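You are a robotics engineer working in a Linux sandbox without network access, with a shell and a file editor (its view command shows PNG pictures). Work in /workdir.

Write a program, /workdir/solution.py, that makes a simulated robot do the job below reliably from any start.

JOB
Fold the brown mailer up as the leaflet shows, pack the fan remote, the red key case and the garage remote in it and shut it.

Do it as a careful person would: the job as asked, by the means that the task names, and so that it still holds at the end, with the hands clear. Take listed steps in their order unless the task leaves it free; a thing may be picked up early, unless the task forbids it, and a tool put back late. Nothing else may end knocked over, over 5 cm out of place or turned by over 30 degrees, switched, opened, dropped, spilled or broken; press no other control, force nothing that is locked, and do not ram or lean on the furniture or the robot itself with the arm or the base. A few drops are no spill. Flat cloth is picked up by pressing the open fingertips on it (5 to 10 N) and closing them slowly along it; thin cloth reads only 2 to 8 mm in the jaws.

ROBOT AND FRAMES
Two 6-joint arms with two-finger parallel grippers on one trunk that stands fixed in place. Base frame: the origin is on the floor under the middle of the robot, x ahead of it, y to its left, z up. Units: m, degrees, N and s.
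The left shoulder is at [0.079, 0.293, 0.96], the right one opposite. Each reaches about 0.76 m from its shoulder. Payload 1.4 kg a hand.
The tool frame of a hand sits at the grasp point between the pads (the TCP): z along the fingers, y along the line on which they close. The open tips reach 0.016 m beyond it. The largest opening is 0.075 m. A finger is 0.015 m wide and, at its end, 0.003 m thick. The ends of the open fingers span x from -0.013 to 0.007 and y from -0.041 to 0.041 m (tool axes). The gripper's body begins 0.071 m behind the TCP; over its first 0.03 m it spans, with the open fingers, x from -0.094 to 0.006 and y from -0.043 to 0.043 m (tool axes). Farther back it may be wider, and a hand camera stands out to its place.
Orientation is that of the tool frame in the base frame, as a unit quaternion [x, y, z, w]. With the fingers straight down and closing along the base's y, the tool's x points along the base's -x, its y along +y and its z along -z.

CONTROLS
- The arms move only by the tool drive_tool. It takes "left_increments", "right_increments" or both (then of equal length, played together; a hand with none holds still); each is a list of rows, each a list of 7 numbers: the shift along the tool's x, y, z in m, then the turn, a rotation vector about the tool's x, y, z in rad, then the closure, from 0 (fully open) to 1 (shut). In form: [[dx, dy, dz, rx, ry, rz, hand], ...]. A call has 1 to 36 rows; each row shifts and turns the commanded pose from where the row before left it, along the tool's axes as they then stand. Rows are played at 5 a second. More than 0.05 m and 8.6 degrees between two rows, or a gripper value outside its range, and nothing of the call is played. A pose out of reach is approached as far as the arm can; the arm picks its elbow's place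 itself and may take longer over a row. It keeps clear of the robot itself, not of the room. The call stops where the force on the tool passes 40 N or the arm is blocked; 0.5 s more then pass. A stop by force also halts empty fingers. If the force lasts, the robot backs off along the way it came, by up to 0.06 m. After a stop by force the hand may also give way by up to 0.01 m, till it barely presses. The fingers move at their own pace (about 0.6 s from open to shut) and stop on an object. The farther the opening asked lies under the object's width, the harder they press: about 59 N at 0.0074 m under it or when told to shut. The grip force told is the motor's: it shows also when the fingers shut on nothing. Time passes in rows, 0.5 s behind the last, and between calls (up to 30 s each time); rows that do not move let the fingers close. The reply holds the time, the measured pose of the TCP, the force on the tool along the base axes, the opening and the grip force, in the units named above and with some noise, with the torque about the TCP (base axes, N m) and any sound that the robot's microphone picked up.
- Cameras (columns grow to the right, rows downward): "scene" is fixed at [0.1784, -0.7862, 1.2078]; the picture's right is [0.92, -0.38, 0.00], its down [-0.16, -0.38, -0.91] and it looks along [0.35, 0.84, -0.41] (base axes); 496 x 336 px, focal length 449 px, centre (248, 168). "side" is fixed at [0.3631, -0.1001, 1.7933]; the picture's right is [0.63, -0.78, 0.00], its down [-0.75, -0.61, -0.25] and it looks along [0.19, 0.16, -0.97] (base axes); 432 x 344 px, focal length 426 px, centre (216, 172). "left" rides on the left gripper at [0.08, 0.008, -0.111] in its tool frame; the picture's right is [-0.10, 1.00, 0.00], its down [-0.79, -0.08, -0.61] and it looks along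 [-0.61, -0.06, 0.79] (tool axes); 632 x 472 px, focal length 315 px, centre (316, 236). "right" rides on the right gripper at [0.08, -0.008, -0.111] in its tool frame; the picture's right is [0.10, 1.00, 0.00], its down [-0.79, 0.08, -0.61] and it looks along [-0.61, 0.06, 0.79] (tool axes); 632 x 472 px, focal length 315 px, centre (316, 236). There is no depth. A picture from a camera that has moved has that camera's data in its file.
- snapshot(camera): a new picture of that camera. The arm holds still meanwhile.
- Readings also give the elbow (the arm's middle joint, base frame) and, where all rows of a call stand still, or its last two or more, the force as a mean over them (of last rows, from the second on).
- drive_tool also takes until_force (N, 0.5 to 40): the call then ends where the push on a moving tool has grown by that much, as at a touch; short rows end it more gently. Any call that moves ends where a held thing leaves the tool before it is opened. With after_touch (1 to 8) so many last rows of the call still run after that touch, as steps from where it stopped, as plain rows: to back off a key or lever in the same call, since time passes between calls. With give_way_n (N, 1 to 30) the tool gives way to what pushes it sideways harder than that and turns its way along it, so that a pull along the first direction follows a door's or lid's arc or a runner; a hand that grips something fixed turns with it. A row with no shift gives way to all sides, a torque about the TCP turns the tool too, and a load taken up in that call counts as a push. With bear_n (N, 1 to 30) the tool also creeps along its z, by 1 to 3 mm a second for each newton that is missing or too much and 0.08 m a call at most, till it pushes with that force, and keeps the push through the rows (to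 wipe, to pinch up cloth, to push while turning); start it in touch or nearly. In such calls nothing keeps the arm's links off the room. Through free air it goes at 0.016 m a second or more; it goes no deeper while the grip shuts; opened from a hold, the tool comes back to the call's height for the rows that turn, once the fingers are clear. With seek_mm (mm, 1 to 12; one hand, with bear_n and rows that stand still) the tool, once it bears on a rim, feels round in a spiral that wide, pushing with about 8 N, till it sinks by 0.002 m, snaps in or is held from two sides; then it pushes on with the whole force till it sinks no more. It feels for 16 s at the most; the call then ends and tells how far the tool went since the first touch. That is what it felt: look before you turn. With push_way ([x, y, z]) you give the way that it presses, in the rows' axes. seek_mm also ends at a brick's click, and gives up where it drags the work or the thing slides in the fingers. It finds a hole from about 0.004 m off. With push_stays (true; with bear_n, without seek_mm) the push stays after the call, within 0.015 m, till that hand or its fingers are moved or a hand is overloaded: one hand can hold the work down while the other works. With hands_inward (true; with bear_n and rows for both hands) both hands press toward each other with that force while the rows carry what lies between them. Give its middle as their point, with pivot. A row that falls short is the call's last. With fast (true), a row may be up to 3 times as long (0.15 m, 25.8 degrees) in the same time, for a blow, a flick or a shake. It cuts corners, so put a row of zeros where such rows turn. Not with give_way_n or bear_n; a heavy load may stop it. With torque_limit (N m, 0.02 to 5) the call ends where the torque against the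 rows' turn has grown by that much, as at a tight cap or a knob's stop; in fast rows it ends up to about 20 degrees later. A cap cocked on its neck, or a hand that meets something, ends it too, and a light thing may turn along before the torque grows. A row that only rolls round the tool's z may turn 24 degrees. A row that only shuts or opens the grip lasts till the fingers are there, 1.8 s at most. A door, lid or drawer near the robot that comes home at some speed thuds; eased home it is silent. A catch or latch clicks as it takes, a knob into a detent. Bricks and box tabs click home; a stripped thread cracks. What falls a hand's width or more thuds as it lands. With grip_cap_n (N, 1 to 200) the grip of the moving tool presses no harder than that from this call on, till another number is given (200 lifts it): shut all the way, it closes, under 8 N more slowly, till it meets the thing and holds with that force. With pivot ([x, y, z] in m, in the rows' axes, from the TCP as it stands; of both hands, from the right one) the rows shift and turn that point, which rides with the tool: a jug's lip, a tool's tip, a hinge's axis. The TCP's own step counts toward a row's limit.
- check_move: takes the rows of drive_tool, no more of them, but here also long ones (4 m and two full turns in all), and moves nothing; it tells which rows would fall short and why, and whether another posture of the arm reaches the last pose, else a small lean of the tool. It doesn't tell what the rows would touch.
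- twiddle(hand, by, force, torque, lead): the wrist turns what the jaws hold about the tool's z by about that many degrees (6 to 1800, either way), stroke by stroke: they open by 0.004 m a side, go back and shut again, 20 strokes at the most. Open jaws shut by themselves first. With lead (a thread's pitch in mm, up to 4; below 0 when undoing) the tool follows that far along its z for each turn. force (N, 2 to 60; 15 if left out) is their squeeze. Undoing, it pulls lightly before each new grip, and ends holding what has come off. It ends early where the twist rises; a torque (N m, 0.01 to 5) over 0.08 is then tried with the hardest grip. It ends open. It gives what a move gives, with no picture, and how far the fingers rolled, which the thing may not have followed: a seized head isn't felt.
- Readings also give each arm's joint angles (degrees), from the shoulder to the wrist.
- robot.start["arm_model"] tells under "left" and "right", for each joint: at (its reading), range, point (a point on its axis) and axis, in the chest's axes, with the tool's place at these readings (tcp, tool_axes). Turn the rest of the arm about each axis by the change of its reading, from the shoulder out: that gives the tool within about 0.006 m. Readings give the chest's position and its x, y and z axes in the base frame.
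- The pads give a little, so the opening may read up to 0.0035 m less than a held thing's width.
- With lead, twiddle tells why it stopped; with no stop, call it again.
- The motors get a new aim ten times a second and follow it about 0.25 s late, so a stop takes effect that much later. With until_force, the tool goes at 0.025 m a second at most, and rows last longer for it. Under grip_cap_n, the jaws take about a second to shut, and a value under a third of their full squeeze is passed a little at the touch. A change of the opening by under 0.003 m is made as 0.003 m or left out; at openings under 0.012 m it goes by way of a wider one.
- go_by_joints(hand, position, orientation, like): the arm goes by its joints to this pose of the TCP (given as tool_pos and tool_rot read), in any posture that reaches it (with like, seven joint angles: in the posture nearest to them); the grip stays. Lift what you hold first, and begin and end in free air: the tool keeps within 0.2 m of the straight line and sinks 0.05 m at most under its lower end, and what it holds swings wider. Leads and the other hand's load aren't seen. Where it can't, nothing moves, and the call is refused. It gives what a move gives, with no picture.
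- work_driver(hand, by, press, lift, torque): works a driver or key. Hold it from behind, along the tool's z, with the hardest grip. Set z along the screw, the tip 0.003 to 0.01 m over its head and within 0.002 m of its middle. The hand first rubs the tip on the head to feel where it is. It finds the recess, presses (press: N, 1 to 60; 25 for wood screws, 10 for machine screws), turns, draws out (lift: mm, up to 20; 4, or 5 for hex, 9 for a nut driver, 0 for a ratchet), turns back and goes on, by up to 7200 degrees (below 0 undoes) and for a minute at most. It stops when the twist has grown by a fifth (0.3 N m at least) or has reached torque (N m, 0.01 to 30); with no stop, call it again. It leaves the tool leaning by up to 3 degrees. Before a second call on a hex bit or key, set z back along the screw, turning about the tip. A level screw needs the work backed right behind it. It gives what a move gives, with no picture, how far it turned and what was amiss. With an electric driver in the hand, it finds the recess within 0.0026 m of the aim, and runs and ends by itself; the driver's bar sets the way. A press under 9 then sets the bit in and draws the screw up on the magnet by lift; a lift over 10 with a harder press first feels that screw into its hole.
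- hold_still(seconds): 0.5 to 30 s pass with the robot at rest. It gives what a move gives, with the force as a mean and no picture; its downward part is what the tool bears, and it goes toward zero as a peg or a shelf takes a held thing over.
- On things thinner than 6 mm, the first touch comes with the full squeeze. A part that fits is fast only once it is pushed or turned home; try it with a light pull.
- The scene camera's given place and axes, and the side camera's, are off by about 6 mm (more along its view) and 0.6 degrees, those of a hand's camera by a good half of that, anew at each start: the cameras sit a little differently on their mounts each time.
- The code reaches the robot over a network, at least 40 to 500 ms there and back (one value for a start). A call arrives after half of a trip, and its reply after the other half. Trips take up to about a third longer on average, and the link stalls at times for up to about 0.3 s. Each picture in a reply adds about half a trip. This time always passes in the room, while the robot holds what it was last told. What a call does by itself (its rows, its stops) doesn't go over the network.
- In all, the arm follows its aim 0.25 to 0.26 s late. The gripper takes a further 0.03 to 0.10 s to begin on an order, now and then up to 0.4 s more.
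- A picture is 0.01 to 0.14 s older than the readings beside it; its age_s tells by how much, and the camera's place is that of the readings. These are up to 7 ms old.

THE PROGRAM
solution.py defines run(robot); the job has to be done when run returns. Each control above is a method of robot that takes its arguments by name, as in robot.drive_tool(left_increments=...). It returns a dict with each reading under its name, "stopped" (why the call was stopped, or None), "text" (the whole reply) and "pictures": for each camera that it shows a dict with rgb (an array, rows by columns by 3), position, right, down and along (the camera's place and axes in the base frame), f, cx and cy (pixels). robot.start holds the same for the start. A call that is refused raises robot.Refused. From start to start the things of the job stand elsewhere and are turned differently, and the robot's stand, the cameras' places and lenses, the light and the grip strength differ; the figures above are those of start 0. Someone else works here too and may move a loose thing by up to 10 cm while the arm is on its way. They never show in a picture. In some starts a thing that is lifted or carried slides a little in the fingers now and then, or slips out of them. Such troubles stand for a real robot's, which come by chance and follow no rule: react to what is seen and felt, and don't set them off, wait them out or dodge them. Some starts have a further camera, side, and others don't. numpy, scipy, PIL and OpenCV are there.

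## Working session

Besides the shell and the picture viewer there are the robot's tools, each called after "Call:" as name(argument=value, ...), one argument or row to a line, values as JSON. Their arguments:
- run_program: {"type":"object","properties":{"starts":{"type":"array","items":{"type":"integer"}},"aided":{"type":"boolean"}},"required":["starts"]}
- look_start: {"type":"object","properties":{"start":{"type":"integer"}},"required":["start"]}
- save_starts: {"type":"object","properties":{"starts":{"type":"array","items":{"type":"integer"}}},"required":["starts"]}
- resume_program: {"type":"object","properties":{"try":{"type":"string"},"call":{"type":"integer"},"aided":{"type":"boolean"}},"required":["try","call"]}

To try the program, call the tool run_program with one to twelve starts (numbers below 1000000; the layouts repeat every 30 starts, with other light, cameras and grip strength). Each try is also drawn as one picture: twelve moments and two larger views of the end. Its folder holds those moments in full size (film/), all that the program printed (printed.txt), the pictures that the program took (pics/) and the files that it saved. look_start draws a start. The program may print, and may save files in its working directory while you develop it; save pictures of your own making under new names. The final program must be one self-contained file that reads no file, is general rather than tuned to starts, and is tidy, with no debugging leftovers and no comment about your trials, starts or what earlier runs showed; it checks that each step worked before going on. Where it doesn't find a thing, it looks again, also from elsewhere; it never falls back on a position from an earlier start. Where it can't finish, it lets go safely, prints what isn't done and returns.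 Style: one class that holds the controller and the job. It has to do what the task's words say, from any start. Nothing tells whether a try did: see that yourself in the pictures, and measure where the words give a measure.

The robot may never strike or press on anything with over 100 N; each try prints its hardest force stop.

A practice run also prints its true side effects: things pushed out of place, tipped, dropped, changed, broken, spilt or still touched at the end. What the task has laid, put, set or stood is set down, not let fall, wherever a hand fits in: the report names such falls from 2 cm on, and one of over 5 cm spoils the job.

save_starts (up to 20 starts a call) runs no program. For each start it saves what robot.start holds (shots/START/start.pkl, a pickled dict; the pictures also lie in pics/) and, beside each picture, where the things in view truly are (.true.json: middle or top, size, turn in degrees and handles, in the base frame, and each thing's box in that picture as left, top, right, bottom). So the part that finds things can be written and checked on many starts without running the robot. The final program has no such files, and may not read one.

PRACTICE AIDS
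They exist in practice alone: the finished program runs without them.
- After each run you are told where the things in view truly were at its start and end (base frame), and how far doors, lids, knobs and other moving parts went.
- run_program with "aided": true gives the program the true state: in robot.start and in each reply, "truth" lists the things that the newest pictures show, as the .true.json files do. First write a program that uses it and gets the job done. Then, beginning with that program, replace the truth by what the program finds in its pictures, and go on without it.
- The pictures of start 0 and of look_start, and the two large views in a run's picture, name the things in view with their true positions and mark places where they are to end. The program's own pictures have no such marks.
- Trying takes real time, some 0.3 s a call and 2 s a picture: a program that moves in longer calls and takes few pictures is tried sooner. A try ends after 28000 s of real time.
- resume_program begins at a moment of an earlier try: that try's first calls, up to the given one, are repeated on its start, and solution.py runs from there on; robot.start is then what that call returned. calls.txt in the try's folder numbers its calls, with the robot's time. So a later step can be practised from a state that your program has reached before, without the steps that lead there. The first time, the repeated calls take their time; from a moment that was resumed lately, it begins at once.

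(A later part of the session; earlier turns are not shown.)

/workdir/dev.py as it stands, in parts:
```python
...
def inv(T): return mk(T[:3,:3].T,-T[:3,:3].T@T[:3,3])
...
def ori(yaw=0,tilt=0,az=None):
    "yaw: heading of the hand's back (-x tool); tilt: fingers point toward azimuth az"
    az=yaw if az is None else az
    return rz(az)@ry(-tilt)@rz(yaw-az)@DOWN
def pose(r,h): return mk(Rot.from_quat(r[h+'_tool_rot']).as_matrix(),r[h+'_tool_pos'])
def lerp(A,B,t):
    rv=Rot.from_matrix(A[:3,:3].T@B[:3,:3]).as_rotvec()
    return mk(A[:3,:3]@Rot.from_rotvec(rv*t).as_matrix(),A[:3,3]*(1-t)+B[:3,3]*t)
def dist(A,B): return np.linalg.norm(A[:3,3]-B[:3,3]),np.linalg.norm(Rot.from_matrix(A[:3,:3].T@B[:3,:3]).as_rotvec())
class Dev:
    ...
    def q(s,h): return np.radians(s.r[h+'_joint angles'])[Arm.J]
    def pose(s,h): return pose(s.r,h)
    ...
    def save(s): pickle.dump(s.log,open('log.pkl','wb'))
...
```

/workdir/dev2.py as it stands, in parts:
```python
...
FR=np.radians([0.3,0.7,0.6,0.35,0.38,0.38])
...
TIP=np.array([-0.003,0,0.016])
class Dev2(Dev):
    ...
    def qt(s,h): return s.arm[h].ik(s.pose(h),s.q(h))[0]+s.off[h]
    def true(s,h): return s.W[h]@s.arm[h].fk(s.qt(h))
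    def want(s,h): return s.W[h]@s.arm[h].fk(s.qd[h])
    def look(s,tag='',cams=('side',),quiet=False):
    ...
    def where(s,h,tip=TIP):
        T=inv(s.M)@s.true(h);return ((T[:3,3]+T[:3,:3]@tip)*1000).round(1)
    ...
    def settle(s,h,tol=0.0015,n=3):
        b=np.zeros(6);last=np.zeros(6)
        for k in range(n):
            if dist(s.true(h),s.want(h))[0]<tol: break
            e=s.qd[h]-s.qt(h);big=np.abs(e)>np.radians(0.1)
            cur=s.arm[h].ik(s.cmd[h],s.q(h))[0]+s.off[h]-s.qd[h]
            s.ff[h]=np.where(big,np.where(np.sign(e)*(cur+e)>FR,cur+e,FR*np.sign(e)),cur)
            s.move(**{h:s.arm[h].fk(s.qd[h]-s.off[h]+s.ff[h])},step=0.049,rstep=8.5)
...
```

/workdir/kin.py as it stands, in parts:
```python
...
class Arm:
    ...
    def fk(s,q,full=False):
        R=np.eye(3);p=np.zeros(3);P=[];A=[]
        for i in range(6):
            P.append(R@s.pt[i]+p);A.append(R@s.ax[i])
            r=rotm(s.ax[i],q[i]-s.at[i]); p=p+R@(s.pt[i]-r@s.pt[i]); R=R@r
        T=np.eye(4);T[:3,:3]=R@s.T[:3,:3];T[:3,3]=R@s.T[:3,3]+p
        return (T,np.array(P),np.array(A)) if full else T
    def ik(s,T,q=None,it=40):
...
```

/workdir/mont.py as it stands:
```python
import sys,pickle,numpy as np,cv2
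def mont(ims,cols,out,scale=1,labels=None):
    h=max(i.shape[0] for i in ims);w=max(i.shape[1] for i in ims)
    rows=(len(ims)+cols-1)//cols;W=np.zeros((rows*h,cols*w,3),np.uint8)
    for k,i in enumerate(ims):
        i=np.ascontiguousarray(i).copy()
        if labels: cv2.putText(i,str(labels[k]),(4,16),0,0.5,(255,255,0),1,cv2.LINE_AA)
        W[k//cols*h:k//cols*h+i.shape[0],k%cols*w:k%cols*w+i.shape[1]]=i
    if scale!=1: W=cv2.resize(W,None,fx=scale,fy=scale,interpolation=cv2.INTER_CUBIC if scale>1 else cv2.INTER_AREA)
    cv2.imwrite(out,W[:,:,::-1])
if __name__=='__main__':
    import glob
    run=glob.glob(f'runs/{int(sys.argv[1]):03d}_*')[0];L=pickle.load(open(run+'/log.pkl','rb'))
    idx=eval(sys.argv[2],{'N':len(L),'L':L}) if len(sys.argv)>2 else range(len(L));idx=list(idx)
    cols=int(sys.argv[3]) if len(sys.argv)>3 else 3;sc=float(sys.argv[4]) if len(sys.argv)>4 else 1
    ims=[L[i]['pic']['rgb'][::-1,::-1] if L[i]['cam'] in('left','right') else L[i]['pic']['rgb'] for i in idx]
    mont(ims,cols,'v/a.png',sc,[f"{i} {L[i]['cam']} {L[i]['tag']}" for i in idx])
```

Call:
run_program(
  starts=[3],
  aided=true,
)

```text
start 3: the program ran to its end; ended at 80 s after 47 calls; force stops 0; side effects: parcel is still touched; picture: runs/013_start3/film.png
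truly, at the start (base frame, m): brown mailer middle [0.422, -0.046, 0.741], turned -88.0 degrees; fan remote middle [0.529, 0.18, 0.748], turned -78.0 degrees; brown mailer inside top [0.426, -0.046, 0.743], turned -88.0 degrees; red key case middle [0.342, -0.4, 0.748], turned 69.0 degrees; garage remote middle [0.316, 0.246, 0.748], turned 164.0 degrees; brown mailer right front ear middle [0.337, -0.165, 0.741], turned to -0.0 degrees (shut 90.0, open 0.0); brown mailer front wall middle [0.332, -0.049, 0.741], turned to 0.0 degrees (shut 90.0, open 0.0); brown mailer left front ear middle [0.328, 0.067, 0.741], turned to -0.0 degrees (shut 90.0, open 0.0); brown mailer right outer wall middle [0.427, -0.171, 0.741], turned to -0.0 degrees (shut 90.0, open 0.0); brown mailer right wall top middle [0.428, -0.206, 0.741], turned to 0.0 degrees (shut 90.0, open 0.0); brown mailer left wall top middle [0.416, 0.114, 0.741], turned to 0.0 degrees (shut 90.0, open 0.0); brown mailer left outer wall middle [0.417, 0.079, 0.741], turned to -0.0 degrees (shut 90.0, open 0.0); brown mailer left inner wall middle [0.415, 0.148, 0.741], turned to 0.0 degrees (shut 90.0, open 0.0); brown mailer right inner wall middle [0.429, -0.24, 0.741], turned to 0.0 degrees (shut 90.0, open 0.0); brown mailer right back ear middle [0.515, -0.159, 0.741], turned to 0.0 degrees (shut 90.0, open 0.0); brown mailer back wall middle [0.513, -0.042, 0.741], turned to -0.0 degrees (shut 90.0, open 0.0)
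truly, at the end (base frame, m): brown mailer middle [0.382, -0.048, 0.741], turned -86.0 degrees; fan remote middle [0.529, 0.18, 0.748], turned -78.0 degrees; brown mailer inside top [0.386, -0.048, 0.743], turned -86.0 degrees; red key case middle [0.342, -0.4, 0.748], turned 69.0 degrees; garage remote middle [0.316, 0.246, 0.748], turned 164.0 degrees; brown mailer left outer wall middle [0.374, 0.076, 0.741], turned to -0.0 degrees (shut 90.0, open 0.0); brown mailer left wall top middle [0.372, 0.111, 0.742], turned to 0.0 degrees (shut 90.0, open 0.0); brown mailer left back ear middle [0.464, 0.073, 0.742], turned to 0.0 degrees (shut 90.0, open 0.0); brown mailer right front ear middle [0.301, -0.17, 0.742], turned to 0.0 degrees (shut 90.0, open 0.0); brown mailer left front ear middle [0.286, 0.062, 0.742], turned to 0.0 degrees (shut 90.0, open 0.0); brown mailer back wall middle [0.473, -0.043, 0.741], turned to -0.0 degrees (shut 90.0, open 0.0); brown mailer front wall middle [0.292, -0.054, 0.742], turned to 0.0 degrees (shut 90.0, open 0.0); brown mailer right outer wall middle [0.39, -0.173, 0.741], turned to -0.0 degrees (shut 90.0, open 0.0); brown mailer left inner wall middle [0.37, 0.145, 0.742], turned to -0.0 degrees (shut 90.0, open 0.0); brown mailer right wall top middle [0.392, -0.208, 0.742], turned to 0.0 degrees (shut 90.0, open 0.0); brown mailer right inner wall middle [0.395, -0.242, 0.742], turned to -0.0 degrees (shut 90.0, open 0.0)
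truly, parts that move: brown mailer right front ear turns from 90 (shut) to 0 (open) degrees: -0 at the start, -0 to -0 on the way, 0 at the end; brown mailer front wall turns from 90 (shut) to 0 (open) degrees: 0 at the start, 0 to 0 on the way, 0 at the end; brown mailer left front ear turns from 90 (shut) to 0 (open) degrees: -0 at the start, -0 to -0 on the way, 0 at the end; brown mailer right outer wall turns from 90 (shut) to 0 (open) degrees: -0 at the start, -0 to -0 on the way, -0 at the end; brown mailer right wall top turns from 90 (shut) to 0 (open) degrees: 0 at the start, 0 to 0 on the way, 0 at the end; brown mailer left wall top turns from 90 (shut) to 0 (open) degrees: 0 at the start, 0 to 0.1 on the way, 0 at the end; brown mailer left outer wall turns from 90 (shut) to 0 (open) degrees: -0 at the start, -0 to -0 on the way, -0 at the end; brown mailer left inner wall turns from 90 (shut) to 0 (open) degrees: 0 at the start, 0 to 0 on the way, -0 at the end
    left tip [-124.2   -0.8    4.3] err [ 0.8 -0.7 10.4] F [-0.8 -0.3  5.5] w 0.0
    right tip [124.8  -1.6   4.2] err [-0.2 -1.5 10.2] F [ 0.  -2.5  7. ] w 0.0
    left tip [-120.1  -50.9    5.1] err [ 4.6 22.8 10.7] F [1.2 4.9 3.3] w 0.0
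    right tip [120.8 -43.4   5.5] err [-4.1 29.9 11. ] F [-0.5  5.3  4.6] w 0.0
  [2] slid t 9.5  | M [0.382, -0.048, 0.742] -86.0 0
    left tip [-58.4   3.2   4.4] err [-8.2 -6.8 14.5] F [-2.1 -1.9  8.2] w 0.0
    right tip [  64.3 -130.6   22.3] err [14.   5.5 41.1] F [-0.  -0.1  1.8] w 0.0
    right tip [  73.4 -112.3   17.4] err [22.9  2.8 36.3] F [ 1.1 -1.7  1.6] w 0.0
  [4] under t 17.5  | M [0.382, -0.048, 0.741] -86.0 0
   at 30 right tip [ 76.  -96.9  58.3] err [25.6  8.5 34.5] F [-1.1 -1.  -2.8] w 0.0
  [6] at30 t 20.2  | M [0.382, -0.048, 0.741] -86.0 0
  [7] rel30 t 23.6  | M [0.382, -0.048, 0.741] -86.0 0
   at 60 right tip [ 77.  -76.9  79.4] err [27.4 11.6 35.4] F [ 2.4 -2.   0.2] w 0.0
  [9] at60 t 26.6  | M [0.382, -0.048, 0.741] -86.0 0
  [10] rel60 t 30.0  | M [0.382, -0.048, 0.741] -86.0 0
   at 90 right tip [ 82.6 -54.1  81.9] err [33.4 10.2 28.8] F [ 2.2 -5.3 -0.2] w 0.0
  [12] at90 t 33.6  | M [0.382, -0.048, 0.741] -86.0 0
  [13] rel90 t 37.0  | M [0.382, -0.048, 0.741] -86.0 0
   at 120 right tip [ 85.8 -28.7  75.1] err [36.5  9.9 26.8] F [ 1.1 -4.9  0. ] w 0.0
  [15] at120 t 40.8  | M [0.382, -0.048, 0.741] -86.0 0
  [16] rel120 t 44.1  | M [0.382, -0.048, 0.741] -86.0 0
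   at 145 right tip [ 85.8 -14.2  59.8] err [36.7  7.4 24.8] F [-0.6 -2.   0.6] w 0.0
  [18] at145 t 47.7  | M [0.382, -0.048, 0.741] -86.0 0
  [19] rel145 t 51.1  | M [0.382, -0.048, 0.741] -86.0 0
   at 165 right tip [87.3 -7.  43.8] err [38.1  5.9 23.9] F [ 1.1 -3.7  0.8] w 0.0
  [21] at165 t 54.7  | M [0.382, -0.048, 0.741] -86.0 0
  [22] rel165 t 58.1  | M [0.382, -0.048, 0.741] -86.0 0
  [24] later t 79.2  | M [0.382, -0.048, 0.741] -86.0 0
```

```bash
cd /workdir && python3 mont.py 13 "[2,3,4,5]" 2 1.4; grep -n "reach" runs/013_start3/calls.txt | head -5 | cut -c1-600; sed -n 1,25p runs/013_start3/calls.txt | cut -c1-300
```

```text
1 0.2 s snapshot
2 2.7 s drive_tool
3 3.9 s drive_tool
4 5.5 s drive_tool
5 8.3 s drive_tool
6 9.5 s drive_tool
7 9.8 s snapshot
8 10.2 s snapshot
9 12.9 s drive_tool
10 15.1 s drive_tool
11 16.1 s drive_tool
12 17.5 s drive_tool
13 17.7 s snapshot
14 18.1 s snapshot
15 20.2 s drive_tool
16 20.5 s snapshot
17 20.9 s snapshot
18 23.6 s drive_tool
19 23.9 s snapshot
20 26.6 s drive_tool
21 26.9 s snapshot
22 27.3 s snapshot
23 30.0 s drive_tool
24 30.3 s snapshot
25 33.6 s drive_tool
```

View /workdir/v/a.png

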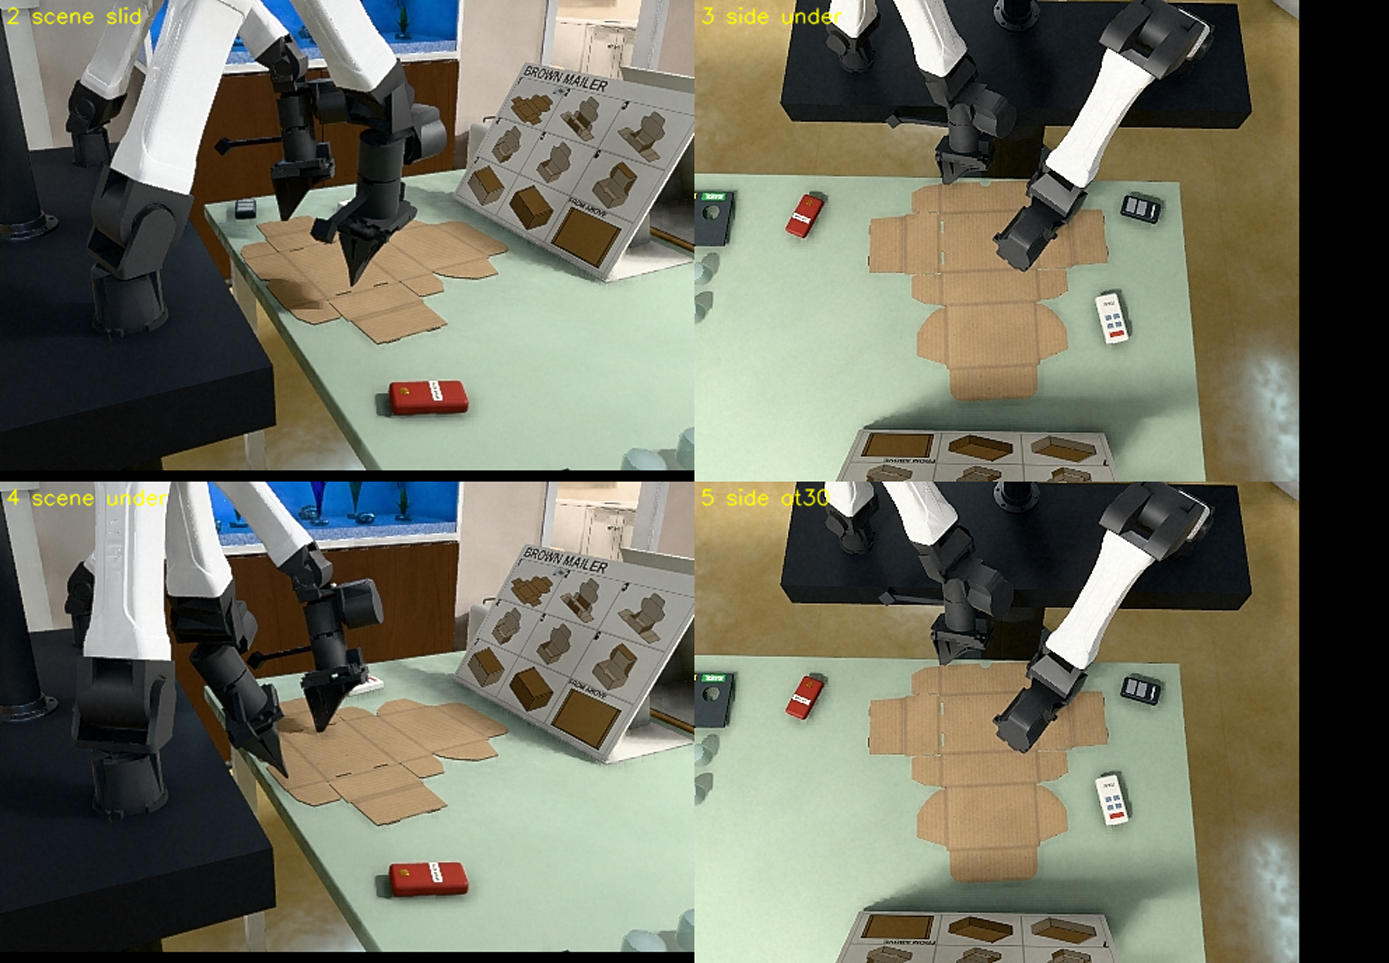

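```bash
cd /workdir && cat fitcol.py; python3 - <<'EOF'
import pickle
L=pickle.load(open('runs/013_start3/log.pkl','rb'))
for i in (3,5,8,11,14,20):
    r=L[i]['r'];print(i,{k:v for k,v in r.items() if 'reach' in k or 'joint' in k or 'elbow' in k})
s=pickle.load(open('shots/3/start.pkl','rb'));print(s['arm_model']['right']);print(s['text'][:1500] if 'text' in s else '')
EOF
```

```text
from dev import *
import re
from scipy.optimize import least_squares
am=pickle.load(open('shots/0/start.pkl','rb'))['arm_model'];arms={h:Arm(am[h],np.array([0,0,0.96])) for h in H}
O=pickle.load(open('runs/012_start3/col.pkl','rb'));B=[]
def frames(h,T):
    q,e=arms[h].ik(T);X,P,A=arms[h].fk(q,True);return X,P,A
for o in O:
    m=re.search(r'short: row 2 \(row 2: the arm would meet the other arm; short by ([\d.]+) m and ([\d.]+)',o['text'])
    a=o['still'];b=H[1-H.index(a)]
    if m and float(m[2])<1:
        T=o['T'].copy();u=o['mid'][:3,3]-T[:3,3];T[:3,3]+=u/np.linalg.norm(u)*float(m[1])
        if float(m[1])<0.27: B.append(((a,frames(a,o['Ts']),o['g'][a]),(b,frames(b,T),o['g'][b])))
names=[]
def spheres(h,fr,g,x):
    T,P,A=fr;w=(1-g)*0.0375;tool=lambda p:T[:3,:3]@p+T[:3,3];S=[];sg=1 if h=='left' else -1
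    for t in np.linspace(0,0.9,8): S.append((P[2]+(P[3]-P[2])*t,x[0],'fore'))
    S.append((P[3],x[1],'w1'));S.append((P[4]+A[4]*sg*x[10],x[2],'w2'))
    for z in np.linspace(-0.21,-0.10,5): S.append((tool([-0.044,0,z]),x[3],'roll'))
    for xx in (-0.044-x[8],-0.044+x[8]):
        for y in (-x[9],x[9]): S.append((tool([xx,y,-0.08]),x[4],'plate'))
    for s in(-1,1):
        S.append((tool([-0.003,s*w,0.005]),x[5],'tip'));S.append((tool([x[11],s*(w+x[12]),-0.045]),x[6],'fing'))
    S.append((tool([x[13],0.008*sg,x[14]]),x[7],'cam'));S.append((tool([0.03,0.008*sg,-0.115]),x[15],'boom'))
    return np.array([s[0] for s in S]),np.array([s[1] for s in S]),[s[2] for s in S]
x0=np.array([0.04,0.045,0.04,0.04,0.025,0.012,0.025,0.02,0.03,0.025,0,-0.02,0.005,0.08,-0.111,0.012])
def res(x,who=None):
    out=[]
    for a,b in B:
        p,r,n=spheres(*a,x);p2,r2,n2=spheres(*b,x);D=np.linalg.norm(p[:,None]-p2,axis=2)-r[:,None]-r2
        out.append(D.min())
        if who is not None: i,j=np.unravel_index(D.argmin(),D.shape);who.append(tuple(sorted((n[i],n2[j]))))
    return np.r_[np.array(out)/0.004,(x-x0)/0.015]
print(np.percentile(res(x0)[:len(B)]*4,[5,25,50,75,95]))
x=least_squares(res,x0,x_scale=0.01,loss='soft_l1').x;who=[];r=res(x,who)[:len(B)]*4
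print(x.round(4),np.percentile(r,[1,5,25,50,75,95,99]).round(1))
import collections
for k,n in collections.Counter(who).most_common(): v=r[[w==k for w in who]];print(k,n,v.mean().round(1),v.std().round(1),end='; ')
3 {'left_joint angles': [36.1, 44.8, 0.0, 95.2, 26.2, 76.8, 2.8], 'left_elbow': [0.2259, 0.1781, 1.147], 'right_joint angles': [61.2, 16.0, 0.0, 146.5, -2.9, 115.6, -19.5], 'right_elbow': [0.1051, -0.219, 1.2141], "right joints allow a turn about the tool's z of": [0.0, -20.0]}
5 {'left_joint angles': [36.1, 44.8, 0.0, 95.2, 26.2, 76.8, 2.8], 'left_elbow': [0.2259, 0.1781, 1.147], 'right_joint angles': [57.7, 7.1, 0.0, 143.3, 7.3, 114.6, -22.9], 'right_elbow': [0.0882, -0.2559, 1.2221], "right joints allow a turn about the tool's z of": [150.0, -40.0]}
8 {'left_joint angles': [36.1, 44.8, 0.0, 95.2, 26.2, 76.8, 2.8], 'left_elbow': [0.2259, 0.1781, 1.147], 'right_joint angles': [47.6, 7.3, 0.0, 132.3, 21.4, 101.8, -31.4], 'right_elbow': [0.096, -0.261, 1.2219], "right joints allow a turn about the tool's z of": [160.0, -90.0]}
11 {'left_joint angles': [36.1, 44.8, 0.0, 95.2, 26.2, 76.7, 2.8], 'left_elbow': [0.2259, 0.1781, 1.147], 'right_joint angles': [36.7, 20.6, 0.0, 112.4, 41.3, 87.8, -41.9], 'right_elbow': [0.151, -0.232, 1.2071], "right joints allow a turn about the tool's z of": [170.0, -70.0]}
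14 {'left_joint angles': [36.1, 44.8, 0.0, 95.2, 26.1, 76.7, 2.8], 'left_elbow': [0.2259, 0.1781, 1.147], 'right_joint angles': [34.2, 25.2, 0.0, 107.5, 41.6, 88.0, -44.2], 'right_elbow': [0.169, -0.226, 1.1991], "right joints allow a turn about the tool's z of": [170.0, -70.0]}
20 {'left_joint angles': [36.1, 44.8, 0.0, 95.2, 26.0, 76.6, 2.8], 'left_elbow': [0.2269, 0.1779, 1.1469], 'right_joint angles': [32.3, 32.2, 0.0, 104.8, 37.5, 87.7, -46.0], 'right_elbow': [0.1959, -0.2142, 1.183], "right joints allow a turn about the tool's z of": [170.0, -70.0]}
{'at': [31.88, 16.99, 0.0, 91.23, 71.04, 89.27, 31.69], 'range': [[-148.0, 173.0], [-88.0, 118.0], [0.0, 0.0], [2.0, 175.0], [-88.0, 88.0], [2.0, 178.0], [-118.0, 118.0]], 'point': [[0.06, -0.3, -0.0409], [0.077, -0.2894, 0.0], [0.077, -0.2894, 0.0], [0.1425, -0.2487, 0.2525], [0.356, -0.1158, 0.2329], [0.3904, -0.0945, 0.1594], [0.357, -0.1147, 0.1236]], 'axis': [[0.0, 0.0, 1.0], [-0.5282, 0.8491, 0.0], [0.0, 0.0, 0.0], [-0.5282, 0.8491, 0.0], [-0.5282, 0.8491, 0.0], [-0.8491, -0.5281, -0.0129], [0.0043, 0.0176, -0.9998]], 'slides': [False, False, False, False, False, False, False], 'tcp': [0.3135, -0.1126, -0.0076], 'tool_axes': [[-1.0, -0.0034, -0.0043], [-0.0034, 0.9998, 0.0176], [0.0043, 0.0176, -0.9998]]}
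t: 0.0
left_tool_pos: [0.3161, 0.1072, 0.9795]
left_tool_rot: [0.002, 1.0, 0.001, 0.002]
left_force: [1.4, 0.4, 0.0]
left_ft_torque: [0.01, -0.01, -0.04]
left_grip_width: 0.0751
left_grasp_force: 0.1
left_joint angles: [32.8, 18.6, 0.0, 82.9, 78.4, 90.2, 32.6]
left_elbow: [0.1478, 0.2432, 1.2099]
right_tool_pos: [0.3134, -0.1126, 0.9525]
right_tool_rot: [-0.002, 1.0, 0.009, 0.002]
right_force: [0.7, -0.5, -0.1]
right_ft_torque: [0.03, -0.01, 0.02]
right_grip_width: 0.0751
right_grasp_force: 0.0
right_joint angles: [31.9, 17.0, 0.0, 91.2, 71.0, 89.3, 31.7]
right_elbow: [0.142, -0.2488, 1.2119]
chest position: [-0.0001, -0.0001, 0.9601]
chest axes: [[1.0, 0.0, 0.0], [0.0, 1.0, 0.0], [0.0, 0.0, 1.0]]
```

```bash
cd /workdir && cat > col.py <<'EOF'
from dev import *
def spheres(arm,h,q,g):
    T,P,A=arm.fk(q,True);w=(1-g)*0.0375;sg=1 if h=='left' else -1
    S=[(P[2]+(P[3]-P[2])*t,0.022,'fore') for t in np.linspace(0,0.9,8)]
    S+=[(P[3],0.053,'w1'),(P[4]+A[4]*sg*0.028,0.037,'w2')]
    L=[((-0.044,0,z),0.027,'roll') for z in np.linspace(-0.21,-0.10,5)]
    L+=[((xx,y,-0.08),0.009,'plate') for xx in(-0.0855,-0.0025) for y in(-0.041,0.041)]
    for s in(-1,1): L+=[((-0.003,s*w,0.005),0.008,'tip'),((-0.036,s*(w+0.017),-0.045),0.011,'fing')]
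    L+=[((0.09,0.008*sg,-0.112),0.016,'cam'),((0.03,0.008*sg,-0.115),0.008,'boom')]
    S+=[(T[:3,:3]@p+T[:3,3],r,n) for p,r,n in L]
    return np.array([s[0] for s in S]),np.array([s[1] for s in S]),[s[2] for s in S]
def gap(arms,ql,qr,gl=1,gr=1):
    p,r,n=spheres(arms['left'],'left',ql,gl);p2,r2,n2=spheres(arms['right'],'right',qr,gr)
    D=np.linalg.norm(p[:,None]-p2,axis=2)-r[:,None]-r2;i,j=np.unravel_index(D.argmin(),D.shape)
    return D.min(),n[i],n2[j]
if __name__=='__main__':
    am=pickle.load(open('shots/0/start.pkl','rb'))['arm_model'];arms={h:Arm(am[h],np.array([0,0,0.96])) for h in H}
    L=pickle.load(open('runs/013_start3/log.pkl','rb'))
    for i in (3,5,8,11,14,20):
        r=L[i]['r'];q={h:np.radians(r[h+'_joint angles'])[Arm.J] for h in H}
        print(i,gap(arms,q['left'],q['right']),gap(arms,q['left'],arms['right'].ik(L[i]['cmd']['right'],q['right'])[0]),np.degrees(arms['right'].ik(L[i]['cmd']['right'],q['right'])[0]))
        p,rr,n=spheres(arms['right'],'right',q['right'],1);k=np.argmin(p[7:,0]-rr[7:])+7;print('   ',n[k],p[k],p[8])
EOF
python3 col.py
```

```text
3 (np.float64(0.09134911204683864), 'plate', 'plate') (np.float64(0.09655985244207291), 'plate', 'plate') [ 68.6641  30.3716 145.8072 -18.4647 122.2883 -22.6419]
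    w1 [ 0.1677 -0.104   0.9981] [ 0.1677 -0.104   0.9981]
5 (np.float64(0.0958692381267709), 'w1', 'w2') (np.float64(0.09682925300538016), 'plate', 'plate') [ 66.6155  17.7898 144.6846  -6.6046 121.6443 -24.8982]
    w1 [ 0.1806 -0.1091  1.0385] [ 0.1806 -0.1091  1.0385]
8 (np.float64(0.05483376020567602), 'w1', 'w2') (np.float64(0.06450435093447401), 'w1', 'w2') [ 57.2327  15.0644 134.8997  10.3085 109.1796 -31.6086]
    w1 [ 0.234  -0.1094  1.0741] [ 0.234  -0.1094  1.0741]
11 (np.float64(0.02679312672349802), 'w1', 'w2') (np.float64(-0.010220502941491072), 'w1', 'w2') [ 46.1014  24.2816 115.6749  31.8415  94.2527 -40.6134]
    w1 [ 0.327  -0.101   1.0839] [ 0.327  -0.101   1.0839]
14 (np.float64(0.03109495040687852), 'w1', 'w2') (np.float64(-0.021408088352958723), 'w1', 'w2') [ 43.3461  28.3619 110.6722  32.4652  94.0399 -43.3629]
    w1 [ 0.3521 -0.1015  1.0768] [ 0.3521 -0.1015  1.0768]
20 (np.float64(0.008318351017546965), 'w2', 'w2') (np.float64(-0.012620083432093941), 'w2', 'w2') [ 40.9091  35.6954 106.5274  28.6449  93.847  -45.7945]
    w1 [ 0.3741 -0.1014  1.0451] [ 0.3741 -0.1014  1.0451]
```

```bash
cd /workdir
cat > dev3.py <<'EOF'
from dev2 import *
from col import gap
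KQ=np.array([80,80,80,10,10,10.])
class W:
    "waypoint: tool pose T, closure g, force F (world) that the point `at` (tool) exerts"
    def __init__(s,T,g=None,F=(0,0,0),at=TIP): s.T=T;s.g=g;s.F=np.array(F,float);s.at=np.array(at,float)
def wl(a,b,t): return W(lerp(a.T,b.T,t),a.g+(b.g-a.g)*t,a.F+(b.F-a.F)*t,a.at+(b.at-a.at)*t)
def finger(w,side): return TIP+[0,side*(w/2000+0.0015),0]
def clo(w): return float(np.clip(1-w/75,0,1))
class Dev3(Dev2):
    def __init__(s,robot,start=3,M=None):
        super().__init__(robot,start,M)
        s.last={h:W(s.want(h),s.g[h]) for h in H}
    def w(s,p,R,w=None,F=(0,0,0),side=0,tip=None):
        at=tip if tip is not None else (finger(w,side) if side else TIP)
        return W(s.P(p,R,at),None if w is None else clo(w),s.M[:3,:3]@np.array(F,float),at)
    def run(s,left=None,right=None,step=0.025,rstep=6.5,fstep=3,ff=1,**kw):
        tg={h:(t if isinstance(t,list) else [t]) for h,t in zip(H,(left,right)) if t is not None}
        n=max(len(t) for t in tg.values());path={h:[s.last[h]] for h in tg}
        for i in range(n):
            seg={h:(path[h][-1],t[min(i,len(t)-1)]) for h,t in tg.items()}
            for a,b in seg.values():
                if b.g is None: b.g=a.g
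            k=max(1,max(int(max(dist(a.T,b.T)[0]/step,np.degrees(dist(a.T,b.T)[1])/rstep,np.linalg.norm(a.F-b.F)/fstep)+0.999) for a,b in seg.values()))
            for h in tg: path[h]+=[wl(*seg[h],(j+1)/k) for j in range(k)]
        rows={h:[] for h in tg};worst=0;mg=(1,)
        for i in range(1,len(path[list(tg)[0]])):
            for h in tg:
                w=path[h][i];q,e=s.arm[h].ik(inv(s.W[h])@w.T,s.qd[h]);worst=max(worst,e)
                if e>0.002 and e==worst: bad=(h,i,round(e,3),np.degrees(q).round())
                s.ff[h]=np.clip(s.ff[h]+6*(q-s.qd[h]),-FR,FR);s.qd[h]=q
                T,P,A=s.arm[h].fk(q,True);tau=np.cross(A,T[:3,3]+T[:3,:3]@w.at-P)@w.F
                C=s.arm[h].fk(q-s.off[h]+ff*s.ff[h]+tau/KQ);D=inv(s.cmd[h])@C;s.cmd[h]=C;s.g[h]=w.g
                rows[h].append([float(x) for x in (*D[:3,3],*Rot.from_matrix(D[:3,:3]).as_rotvec(),w.g)]);s.last[h]=w
            mg=min(mg,gap(s.arm,s.qd['left']-s.off['left'],s.qd['right']-s.off['right'],s.g['left'],s.g['right']))
        if worst>0.002: print('  UNREACH',bad)
        if mg[0]<0.012: print('  NEAR',round(mg[0],3),mg[1:])
        N=len(rows[list(tg)[0]])
        for a in range(0,N,36):
            s.r=r=s.robot.drive_tool(**{h+'_increments':rows[h][a:a+36] for h in tg},**kw)
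            for l in r['text'].split('\n'):
                if 'sound' in l or 'heard' in l or 'reach' in l: print('  !',l)
            if r['stopped']:
                print('  STOP',r['stopped'])
                for h in tg: s.cmd[h]=s.pose(h);s.qd[h]=s.qt(h);s.ff[h]=np.zeros(6);s.last[h]=W(s.true(h),s.g[h])
                break
        return s.r
    def st(s,h,tag=''):
        at=s.last[h].at;Mr=s.M[:3,:3].T;T=s.true(h);Wn=s.last[h].T
        e=Mr@((T[:3,3]+T[:3,:3]@at)-(Wn[:3,3]+Wn[:3,:3]@at))*1000;er=np.degrees(Mr@Rot.from_matrix(T[:3,:3]@Wn[:3,:3].T).as_rotvec())
        print('  ',tag,h[0],'tip',s.where(h,at),'err',e.round(1),er.round(1),'F',(Mr@s.r[h+'_force']).round(1),'w',round(s.r[h+'_grip_width']*1000,1),s.r[h+'_grasp_force'])
    def sync(s,h):
        "after resume: put the commanded pose at a known place"
        s.r=s.robot.go_by_joints(hand=h,position=list(s.r[h+'_tool_pos']),orientation=list(s.r[h+'_tool_rot']))
EOF
cat > solution.py <<'EOF'
import sys; sys.path.insert(0,'/workdir')
from dev3 import *
def run(robot):
    d=Dev3(robot,3);w=d.w
    d.run(left=w((-220,-50,150),ori(0,10),0))
    def pin(a,wd,z=3,F=(0,0,0),y=-50): return w((40,y,z),ori(90,a,180),wd,F,side=-1)
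    d.run(right=pin(-2.3,75,40))
    d.run(right=pin(-2.3,75,8),step=0.01);d.st('right')
    d.run(right=pin(-2.3,75,3,(0,0,-8)),step=0.004);d.st('right')
    d.look('down',('side','right'))
    for wd in (72,69,66):
        d.run(right=[pin(-2.3,wd,3,(0,0,-8),y=-50-max(0,72-wd))]*3);d.st('right',wd)
    d.look('shut',('side','right'))
    for a,wd in ((5,65),(12,64),(20,63),(30,62),(40,61),(50,60)):
        d.run(right=[pin(a,wd,3,(0,0,-8),y=-56)],rstep=3,grip_cap_n=10);d.st('right',a)
        d.look(f'a{a}',('side','scene'))
    d.run(right=[pin(50,75,3,(0,0,-8),y=-56)]*4,grip_cap_n=200)
    d.run(right=[pin(50,75,40,y=-56)])
    d.look('rel',('side','scene'))
    d.save()
EOF
```

```text
(no output)
```

Call:
run_program(
  starts=[3],
  aided=true,
)

```text
start 3: the program crashed; ended at 27 s after 28 calls; force stops 0; side effects: parcel is still touched; picture: runs/014_start3/film.png
truly, at the start (base frame, m): brown mailer middle [0.422, -0.046, 0.741], turned -88.0 degrees; fan remote middle [0.529, 0.18, 0.748], turned -78.0 degrees; brown mailer inside top [0.426, -0.046, 0.743], turned -88.0 degrees; red key case middle [0.342, -0.4, 0.748], turned 69.0 degrees; garage remote middle [0.316, 0.246, 0.748], turned 164.0 degrees; brown mailer right front ear middle [0.337, -0.165, 0.741], turned to -0.0 degrees (shut 90.0, open 0.0); brown mailer front wall middle [0.332, -0.049, 0.741], turned to 0.0 degrees (shut 90.0, open 0.0); brown mailer left front ear middle [0.328, 0.067, 0.741], turned to -0.0 degrees (shut 90.0, open 0.0); brown mailer right outer wall middle [0.427, -0.171, 0.741], turned to -0.0 degrees (shut 90.0, open 0.0); brown mailer right wall top middle [0.428, -0.206, 0.741], turned to 0.0 degrees (shut 90.0, open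 0.0); brown mailer left wall top middle [0.416, 0.114, 0.741], turned to 0.0 degrees (shut 90.0, open 0.0); brown mailer left outer wall middle [0.417, 0.079, 0.741], turned to -0.0 degrees (shut 90.0, open 0.0); brown mailer left inner wall middle [0.415, 0.148, 0.741], turned to 0.0 degrees (shut 90.0, open 0.0); brown mailer right inner wall middle [0.429, -0.24, 0.741], turned to 0.0 degrees (shut 90.0, open 0.0); brown mailer right back ear middle [0.515, -0.159, 0.741], turned to 0.0 degrees (shut 90.0, open 0.0); brown mailer back wall middle [0.513, -0.042, 0.741], turned to -0.0 degrees (shut 90.0, open 0.0)
truly, at the end (base frame, m): brown mailer middle [0.436, -0.037, 0.741], turned -89.0 degrees; fan remote middle [0.531, 0.181, 0.748], turned -79.0 degrees; brown mailer inside top [0.44, -0.037, 0.743], turned -89.0 degrees; red key case middle [0.342, -0.4, 0.748], turned 69.0 degrees; garage remote middle [0.316, 0.246, 0.748], turned 164.0 degrees; brown mailer front wall middle [0.346, -0.039, 0.742], turned to 0.6 degrees (shut 90.0, open 0.0); brown mailer right front ear middle [0.349, -0.155, 0.742], turned to 0.0 degrees (shut 90.0, open 0.0); brown mailer right outer wall middle [0.438, -0.162, 0.742], turned to 0.0 degrees (shut 90.0, open 0.0); brown mailer right wall top middle [0.439, -0.197, 0.742], turned to -0.0 degrees (shut 90.0, open 0.0); brown mailer left front ear middle [0.344, 0.077, 0.742], turned to 0.0 degrees (shut 90.0, open 0.0); brown mailer right inner wall middle [0.44, -0.231, 0.742], turned to 0.0 degrees (shut 90.0, open 0.0); brown mailer back wall middle [0.526, -0.035, 0.741], turned to -0.0 degrees (shut 90.0, open 0.0); brown mailer right back ear middle [0.527, -0.151, 0.742], turned to 0.0 degrees (shut 90.0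, open 0.0); brown mailer left inner wall middle [0.432, 0.157, 0.742], turned to 0.0 degrees (shut 90.0, open 0.0); brown mailer left outer wall middle [0.433, 0.088, 0.742], turned to 0.1 degrees (shut 90.0, open 0.0); brown mailer left wall top middle [0.432, 0.123, 0.742], turned to 0.0 degrees (shut 90.0, open 0.0)
truly, parts that move: brown mailer right front ear turns from 90 (shut) to 0 (open) degrees: -0 at the start, -0 to -0 on the way, 0 at the end; brown mailer front wall turns from 90 (shut) to 0 (open) degrees: 0 at the start, 0 to 0.6 on the way, 0.6 at the end; brown mailer left front ear turns from 90 (shut) to 0 (open) degrees: -0 at the start, -0 to -0 on the way, 0 at the end; brown mailer right outer wall turns from 90 (shut) to 0 (open) degrees: -0 at the start, -0 to -0 on the way, 0 at the end; brown mailer right wall top turns from 90 (shut) to 0 (open) degrees: 0 at the start, 0 to 0 on the way, -0 at the end; brown mailer left wall top turns from 90 (shut) to 0 (open) degrees: 0 at the start, 0 to 0 on the way, 0 at the end; brown mailer left outer wall turns from 90 (shut) to 0 (open) degrees: -0 at the start, -0 to 0.1 on the way, 0.1 at the end; brown mailer left inner wall turns from 90 (shut) to 0 (open) degrees: 0 at the start, 0 to 0 on the way, 0 at the end
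    r tip [ 42.  -50.3   7.2] err [ 2.  -0.3 -0.8] [ 0.1 -0.4  0.1] F [0.7 0.9 2.4] w 75.1 0.0
    r tip [ 42.2 -54.1   2.2] err [ 2.2 -4.1 -0.8] [-0.7 -0.2  0. ] F [ 1.1 -1.4 10.1] w 75.1 0.2
  [2] down t 8.8  | M [0.422, -0.046, 0.741] -88.0 0
   72 r tip [ 43.6 -53.5   2.3] err [ 3.6 -3.5 -0.7] [-0.9 -0.7 -0.1] F [ 0.9 -2.6  9. ] w 71.8 0.1
   69 r tip [ 41.4 -55.1   3. ] err [ 1.4 -2.1  0. ] [-0.4 -0.5  0. ] F [-1.5  2.3  9.1] w 68.8 0.1
   66 r tip [ 41.2 -57.3   3.2] err [ 1.2 -1.3  0.2] [-0.2 -0.4  0. ] F [-1.4  2.4  7.4] w 66.2 2.0
  [4] shut t 13.8  | M [0.421, -0.046, 0.742] -88.0 0
   5 r tip [ 43.6 -55.5   2.7] err [ 3.6  0.5 -0.3] [ 0.4 -0.9 -0. ] F [ 2.  -2.9  7.2] w 65.9 0.1
  [6] a5 t 16.0 FW1 | M [0.421, -0.046, 0.742] -88.0 0
   12 r tip [ 43.1 -55.    2.5] err [ 3.1  1.  -0.5] [ 0.6 -0.7  0.1] F [ 1.6 -3.1  7.7] w 62.5 0.1
  [8] a12 t 18.6 FW1 | M [0.421, -0.046, 0.742] -88.0 0
   20 r tip [ 43.5 -55.3   3.1] err [3.5 0.7 0.1] [ 0.1 -0.5 -0. ] F [ 2.2 -3.4  8.3] w 62.5 0.0
  [10] a20 t 20.8 FW1 | M [0.421, -0.046, 0.742] -88.0 0
   30 r tip [ 43.4 -55.    3.6] err [3.4 1.  0.6] [ 0.2 -0.7  0.2] F [ 2.8 -4.   9.3] w 62.5 0.0
  [12] a30 t 23.2 FW1 | M [0.421, -0.046, 0.742] -88.0 0
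  UNREACH ('right', 4, np.float64(0.013), array([ 34.,  68.,  57.,  88.,  69., -65.]))
   40 r tip [ 33.5 -37.2   3.3] err [-6.5 18.8  0.3] [ 5.2  0.8 -1.5] F [  8.3 -15.6  14.7] w 61.4 0.1
  [14] a40 t 25.6 FW1 | M [0.436, -0.037, 0.741] -89.0 0
  UNREACH ('right', 4, np.float64(0.204), array([ 32.,  82.,  25.,  88.,  66., -69.]))
Traceback (most recent call last):
  File "solution.py", line 15, in run
    d.run(right=[pin(a,wd,3,(0,0,-8),y=-56)],rstep=3,grip_cap_n=10);d.st('right',a)
    ~~~~~^^^^^^^^^^^^^^^^^^^^^^^^^^^^^^^^^^^^^^^^^^^^^^^^^^^^^^^^^^
  File "/workdir/dev3.py", line 40, in run
    s.r=r=s.robot.drive_tool(**{h+'_increments':rows[h][a:a+36] for h in tg},**kw)
          ~~~~~~~~~~~~~~~~~~^^^^^^^^^^^^^^^^^^^^^^^^^^^^^^^^^^^^^^^^^^^^^^^^^^^^^^
Refused: row 2 steps farther than a row can; nothing moved
```

```bash
cd /workdir && python3 mont.py 14 "[2,4,6,8]" 2 1.1
```

```text
Traceback (most recent call last):
  File "/workdir/mont.py", line 13, in <module>
    run=glob.glob(f'runs/{int(sys.argv[1]):03d}_*')[0];L=pickle.load(open(run+'/log.pkl','rb'))
                                                                     ~~~~^^^^^^^^^^^^^^^^^^^^^
FileNotFoundError: [Errno 2] No such file or directory: 'runs/014_start3/log.pkl'
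```

View /workdir/v/a.png

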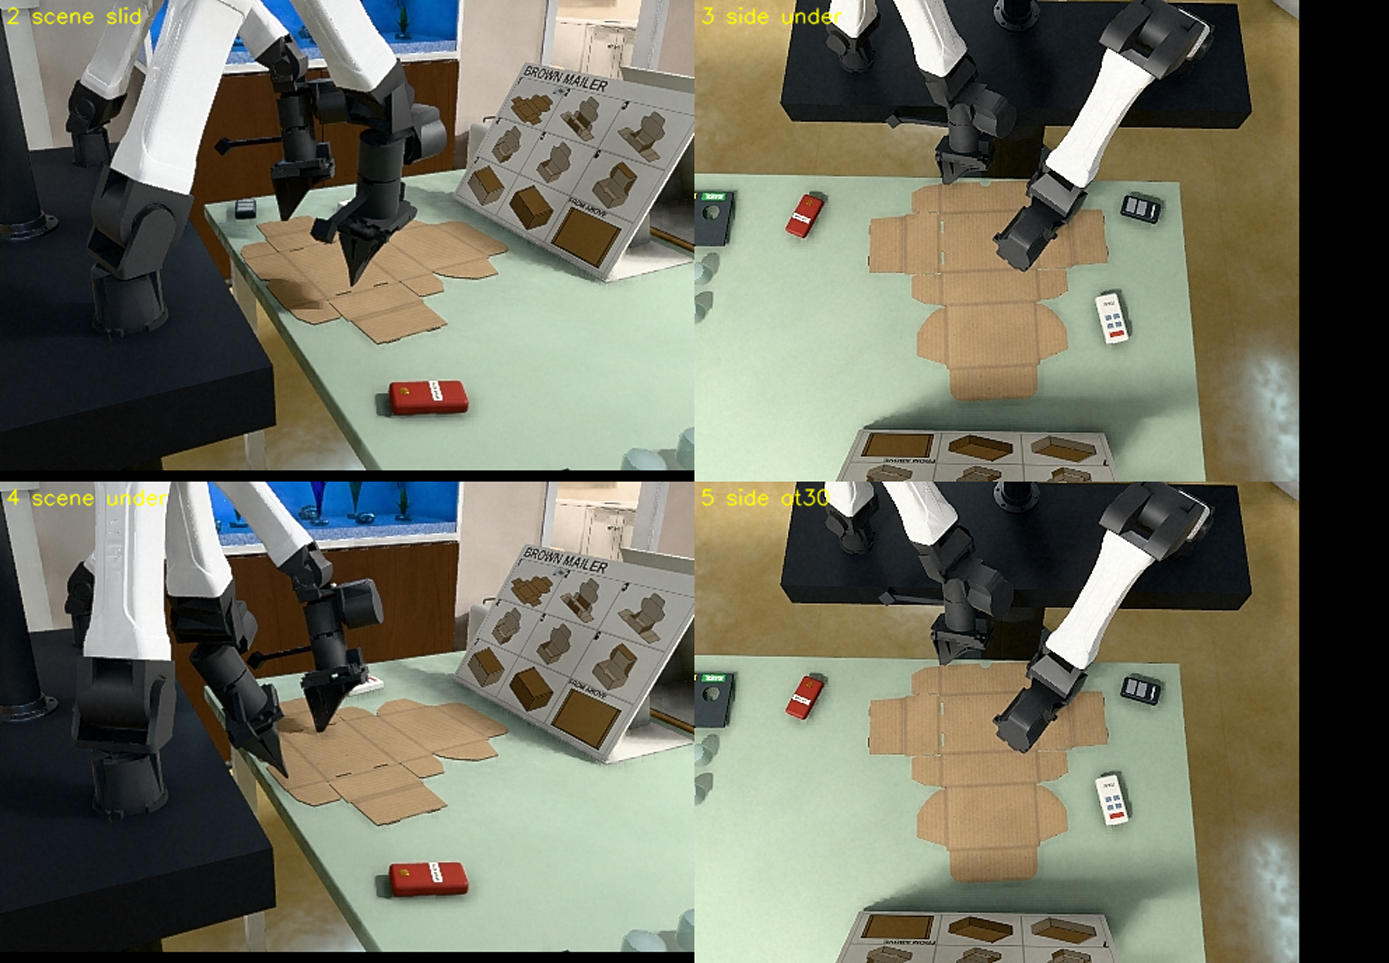

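```bash
cd /workdir && rm v/a.png; ls runs/014_start3/pics | grep png; cat > pm.py <<'EOF'
import sys,glob,cv2,numpy as np
from mont import mont
# pm.py RUN "idx" cols scale [crop]
run=glob.glob(f'runs/{int(sys.argv[1]):03d}_*')[0];F=sorted(f for f in glob.glob(run+'/pics/*.png') if not f.split('/')[-1].startswith('000'))
idx=list(eval(sys.argv[2],{'N':len(F)}));sc=float(sys.argv[4]);ims=[]
for i in idx:
    im=cv2.imread(F[i])[...,::-1]
    if 'left' in F[i] or 'right' in F[i]: im=im[::-1,::-1]
    if len(sys.argv)>5:
        c=eval(sys.argv[5]);c=c.get(F[i].split('_')[-1][:-4]) if isinstance(c,dict) else c
        if c: im=im[c[1]:c[3],c[0]:c[2]]
    im=(255*(im/255.)**0.75).astype('uint8')
    ims.append(cv2.resize(np.ascontiguousarray(im),None,fx=sc,fy=sc,interpolation=cv2.INTER_CUBIC if sc>1 else cv2.INTER_AREA))
mont(ims,int(sys.argv[3]),'v/a.png',1,[f"{i} "+F[i].split('/')[-1][:-4] for i in idx])
EOF
python3 pm.py 14 "[2,4]" 2 1.1
```

```text
000_left.png
000_right.png
000_scene.png
000_side.png
001_side.png
007_side.png
008_right.png
013_side.png
014_right.png
016_side.png
018_scene.png
020_side.png
021_scene.png
023_side.png
024_scene.png
026_side.png
027_scene.png
029_side.png
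030_scene.png
```

View /workdir/v/a.png

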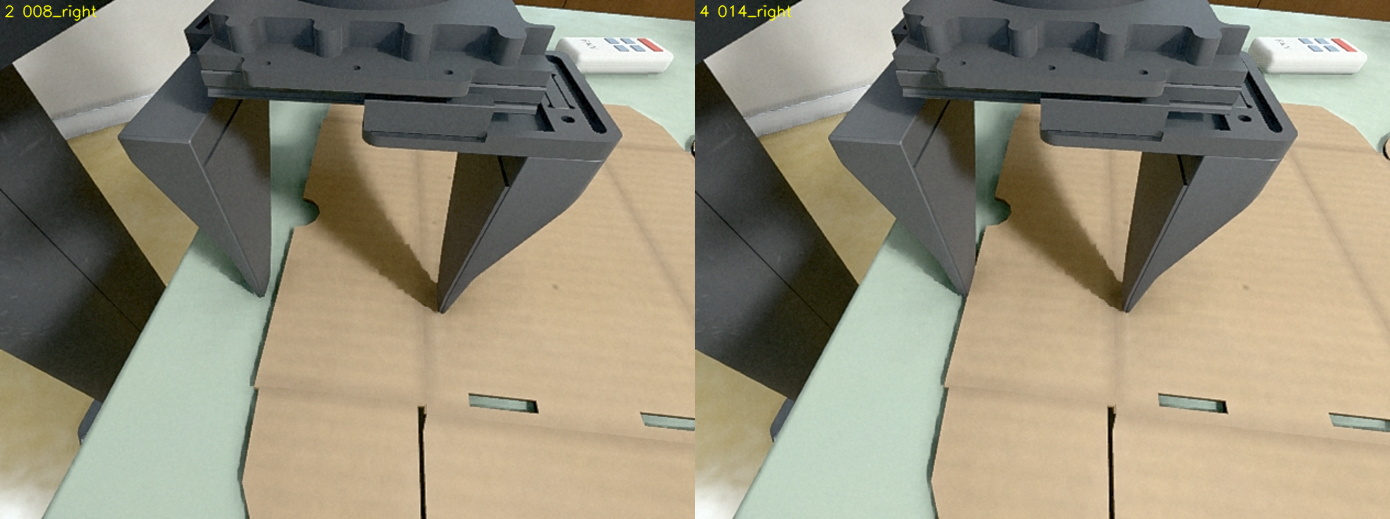

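```bash
cd /workdir && cat > solution.py <<'EOF'
import sys; sys.path.insert(0,'/workdir')
from dev3 import *
def run(robot):
    d=Dev3(robot,3);w=d.w
    d.run(left=w((-220,-50,150),ori(0,10),0))
    for x,cap,N,a0 in ((40,4,10,-3),(55,8,14,-4),(70,2,10,-6)):
        def pin(a,wd,z=3,F=(0,0,0),y=-50,cw=None):
            k=w((x,y,z),ori(90,a,180),wd,F,side=-1)
            if cw is not None: k.g=clo(cw)
            return k
        d.run(right=pin(a0,75,40),grip_cap_n=200)
        d.run(right=pin(a0,75,8),step=0.01);d.settle('right')
        d.run(right=pin(a0,75,3,(0,0,-N)),step=0.004);d.st('right')
        d.run(right=[pin(a0,67,3,(0,0,-N),y=-54)]*3);d.st('right','67')
        d.run(right=[pin(a0,67,3,(0,0,-N),y=-54,cw=50)]*6,grip_cap_n=cap);d.st('right','cap')
        y=d.where('right',finger(d.r['right_grip_width']*1000,-1))[1]
        for a in (0,5,12,20,30):
            d.run(right=[pin(a,65,3,(0,0,-N),y=y,cw=50)],rstep=1.5);d.st('right',a)
            d.look(f'a{a}',('side',))
            if d.ang['FW']<1 and a>4: break
        d.look('',('right',),True)
        d.run(right=[pin(a,75,3,(0,0,-N),y=y)]*4,grip_cap_n=200)
        d.run(right=[pin(a,75,40,y=y)])
        d.look('rel',('side',))
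    d.save()
EOF
```

```text
(no output)
```

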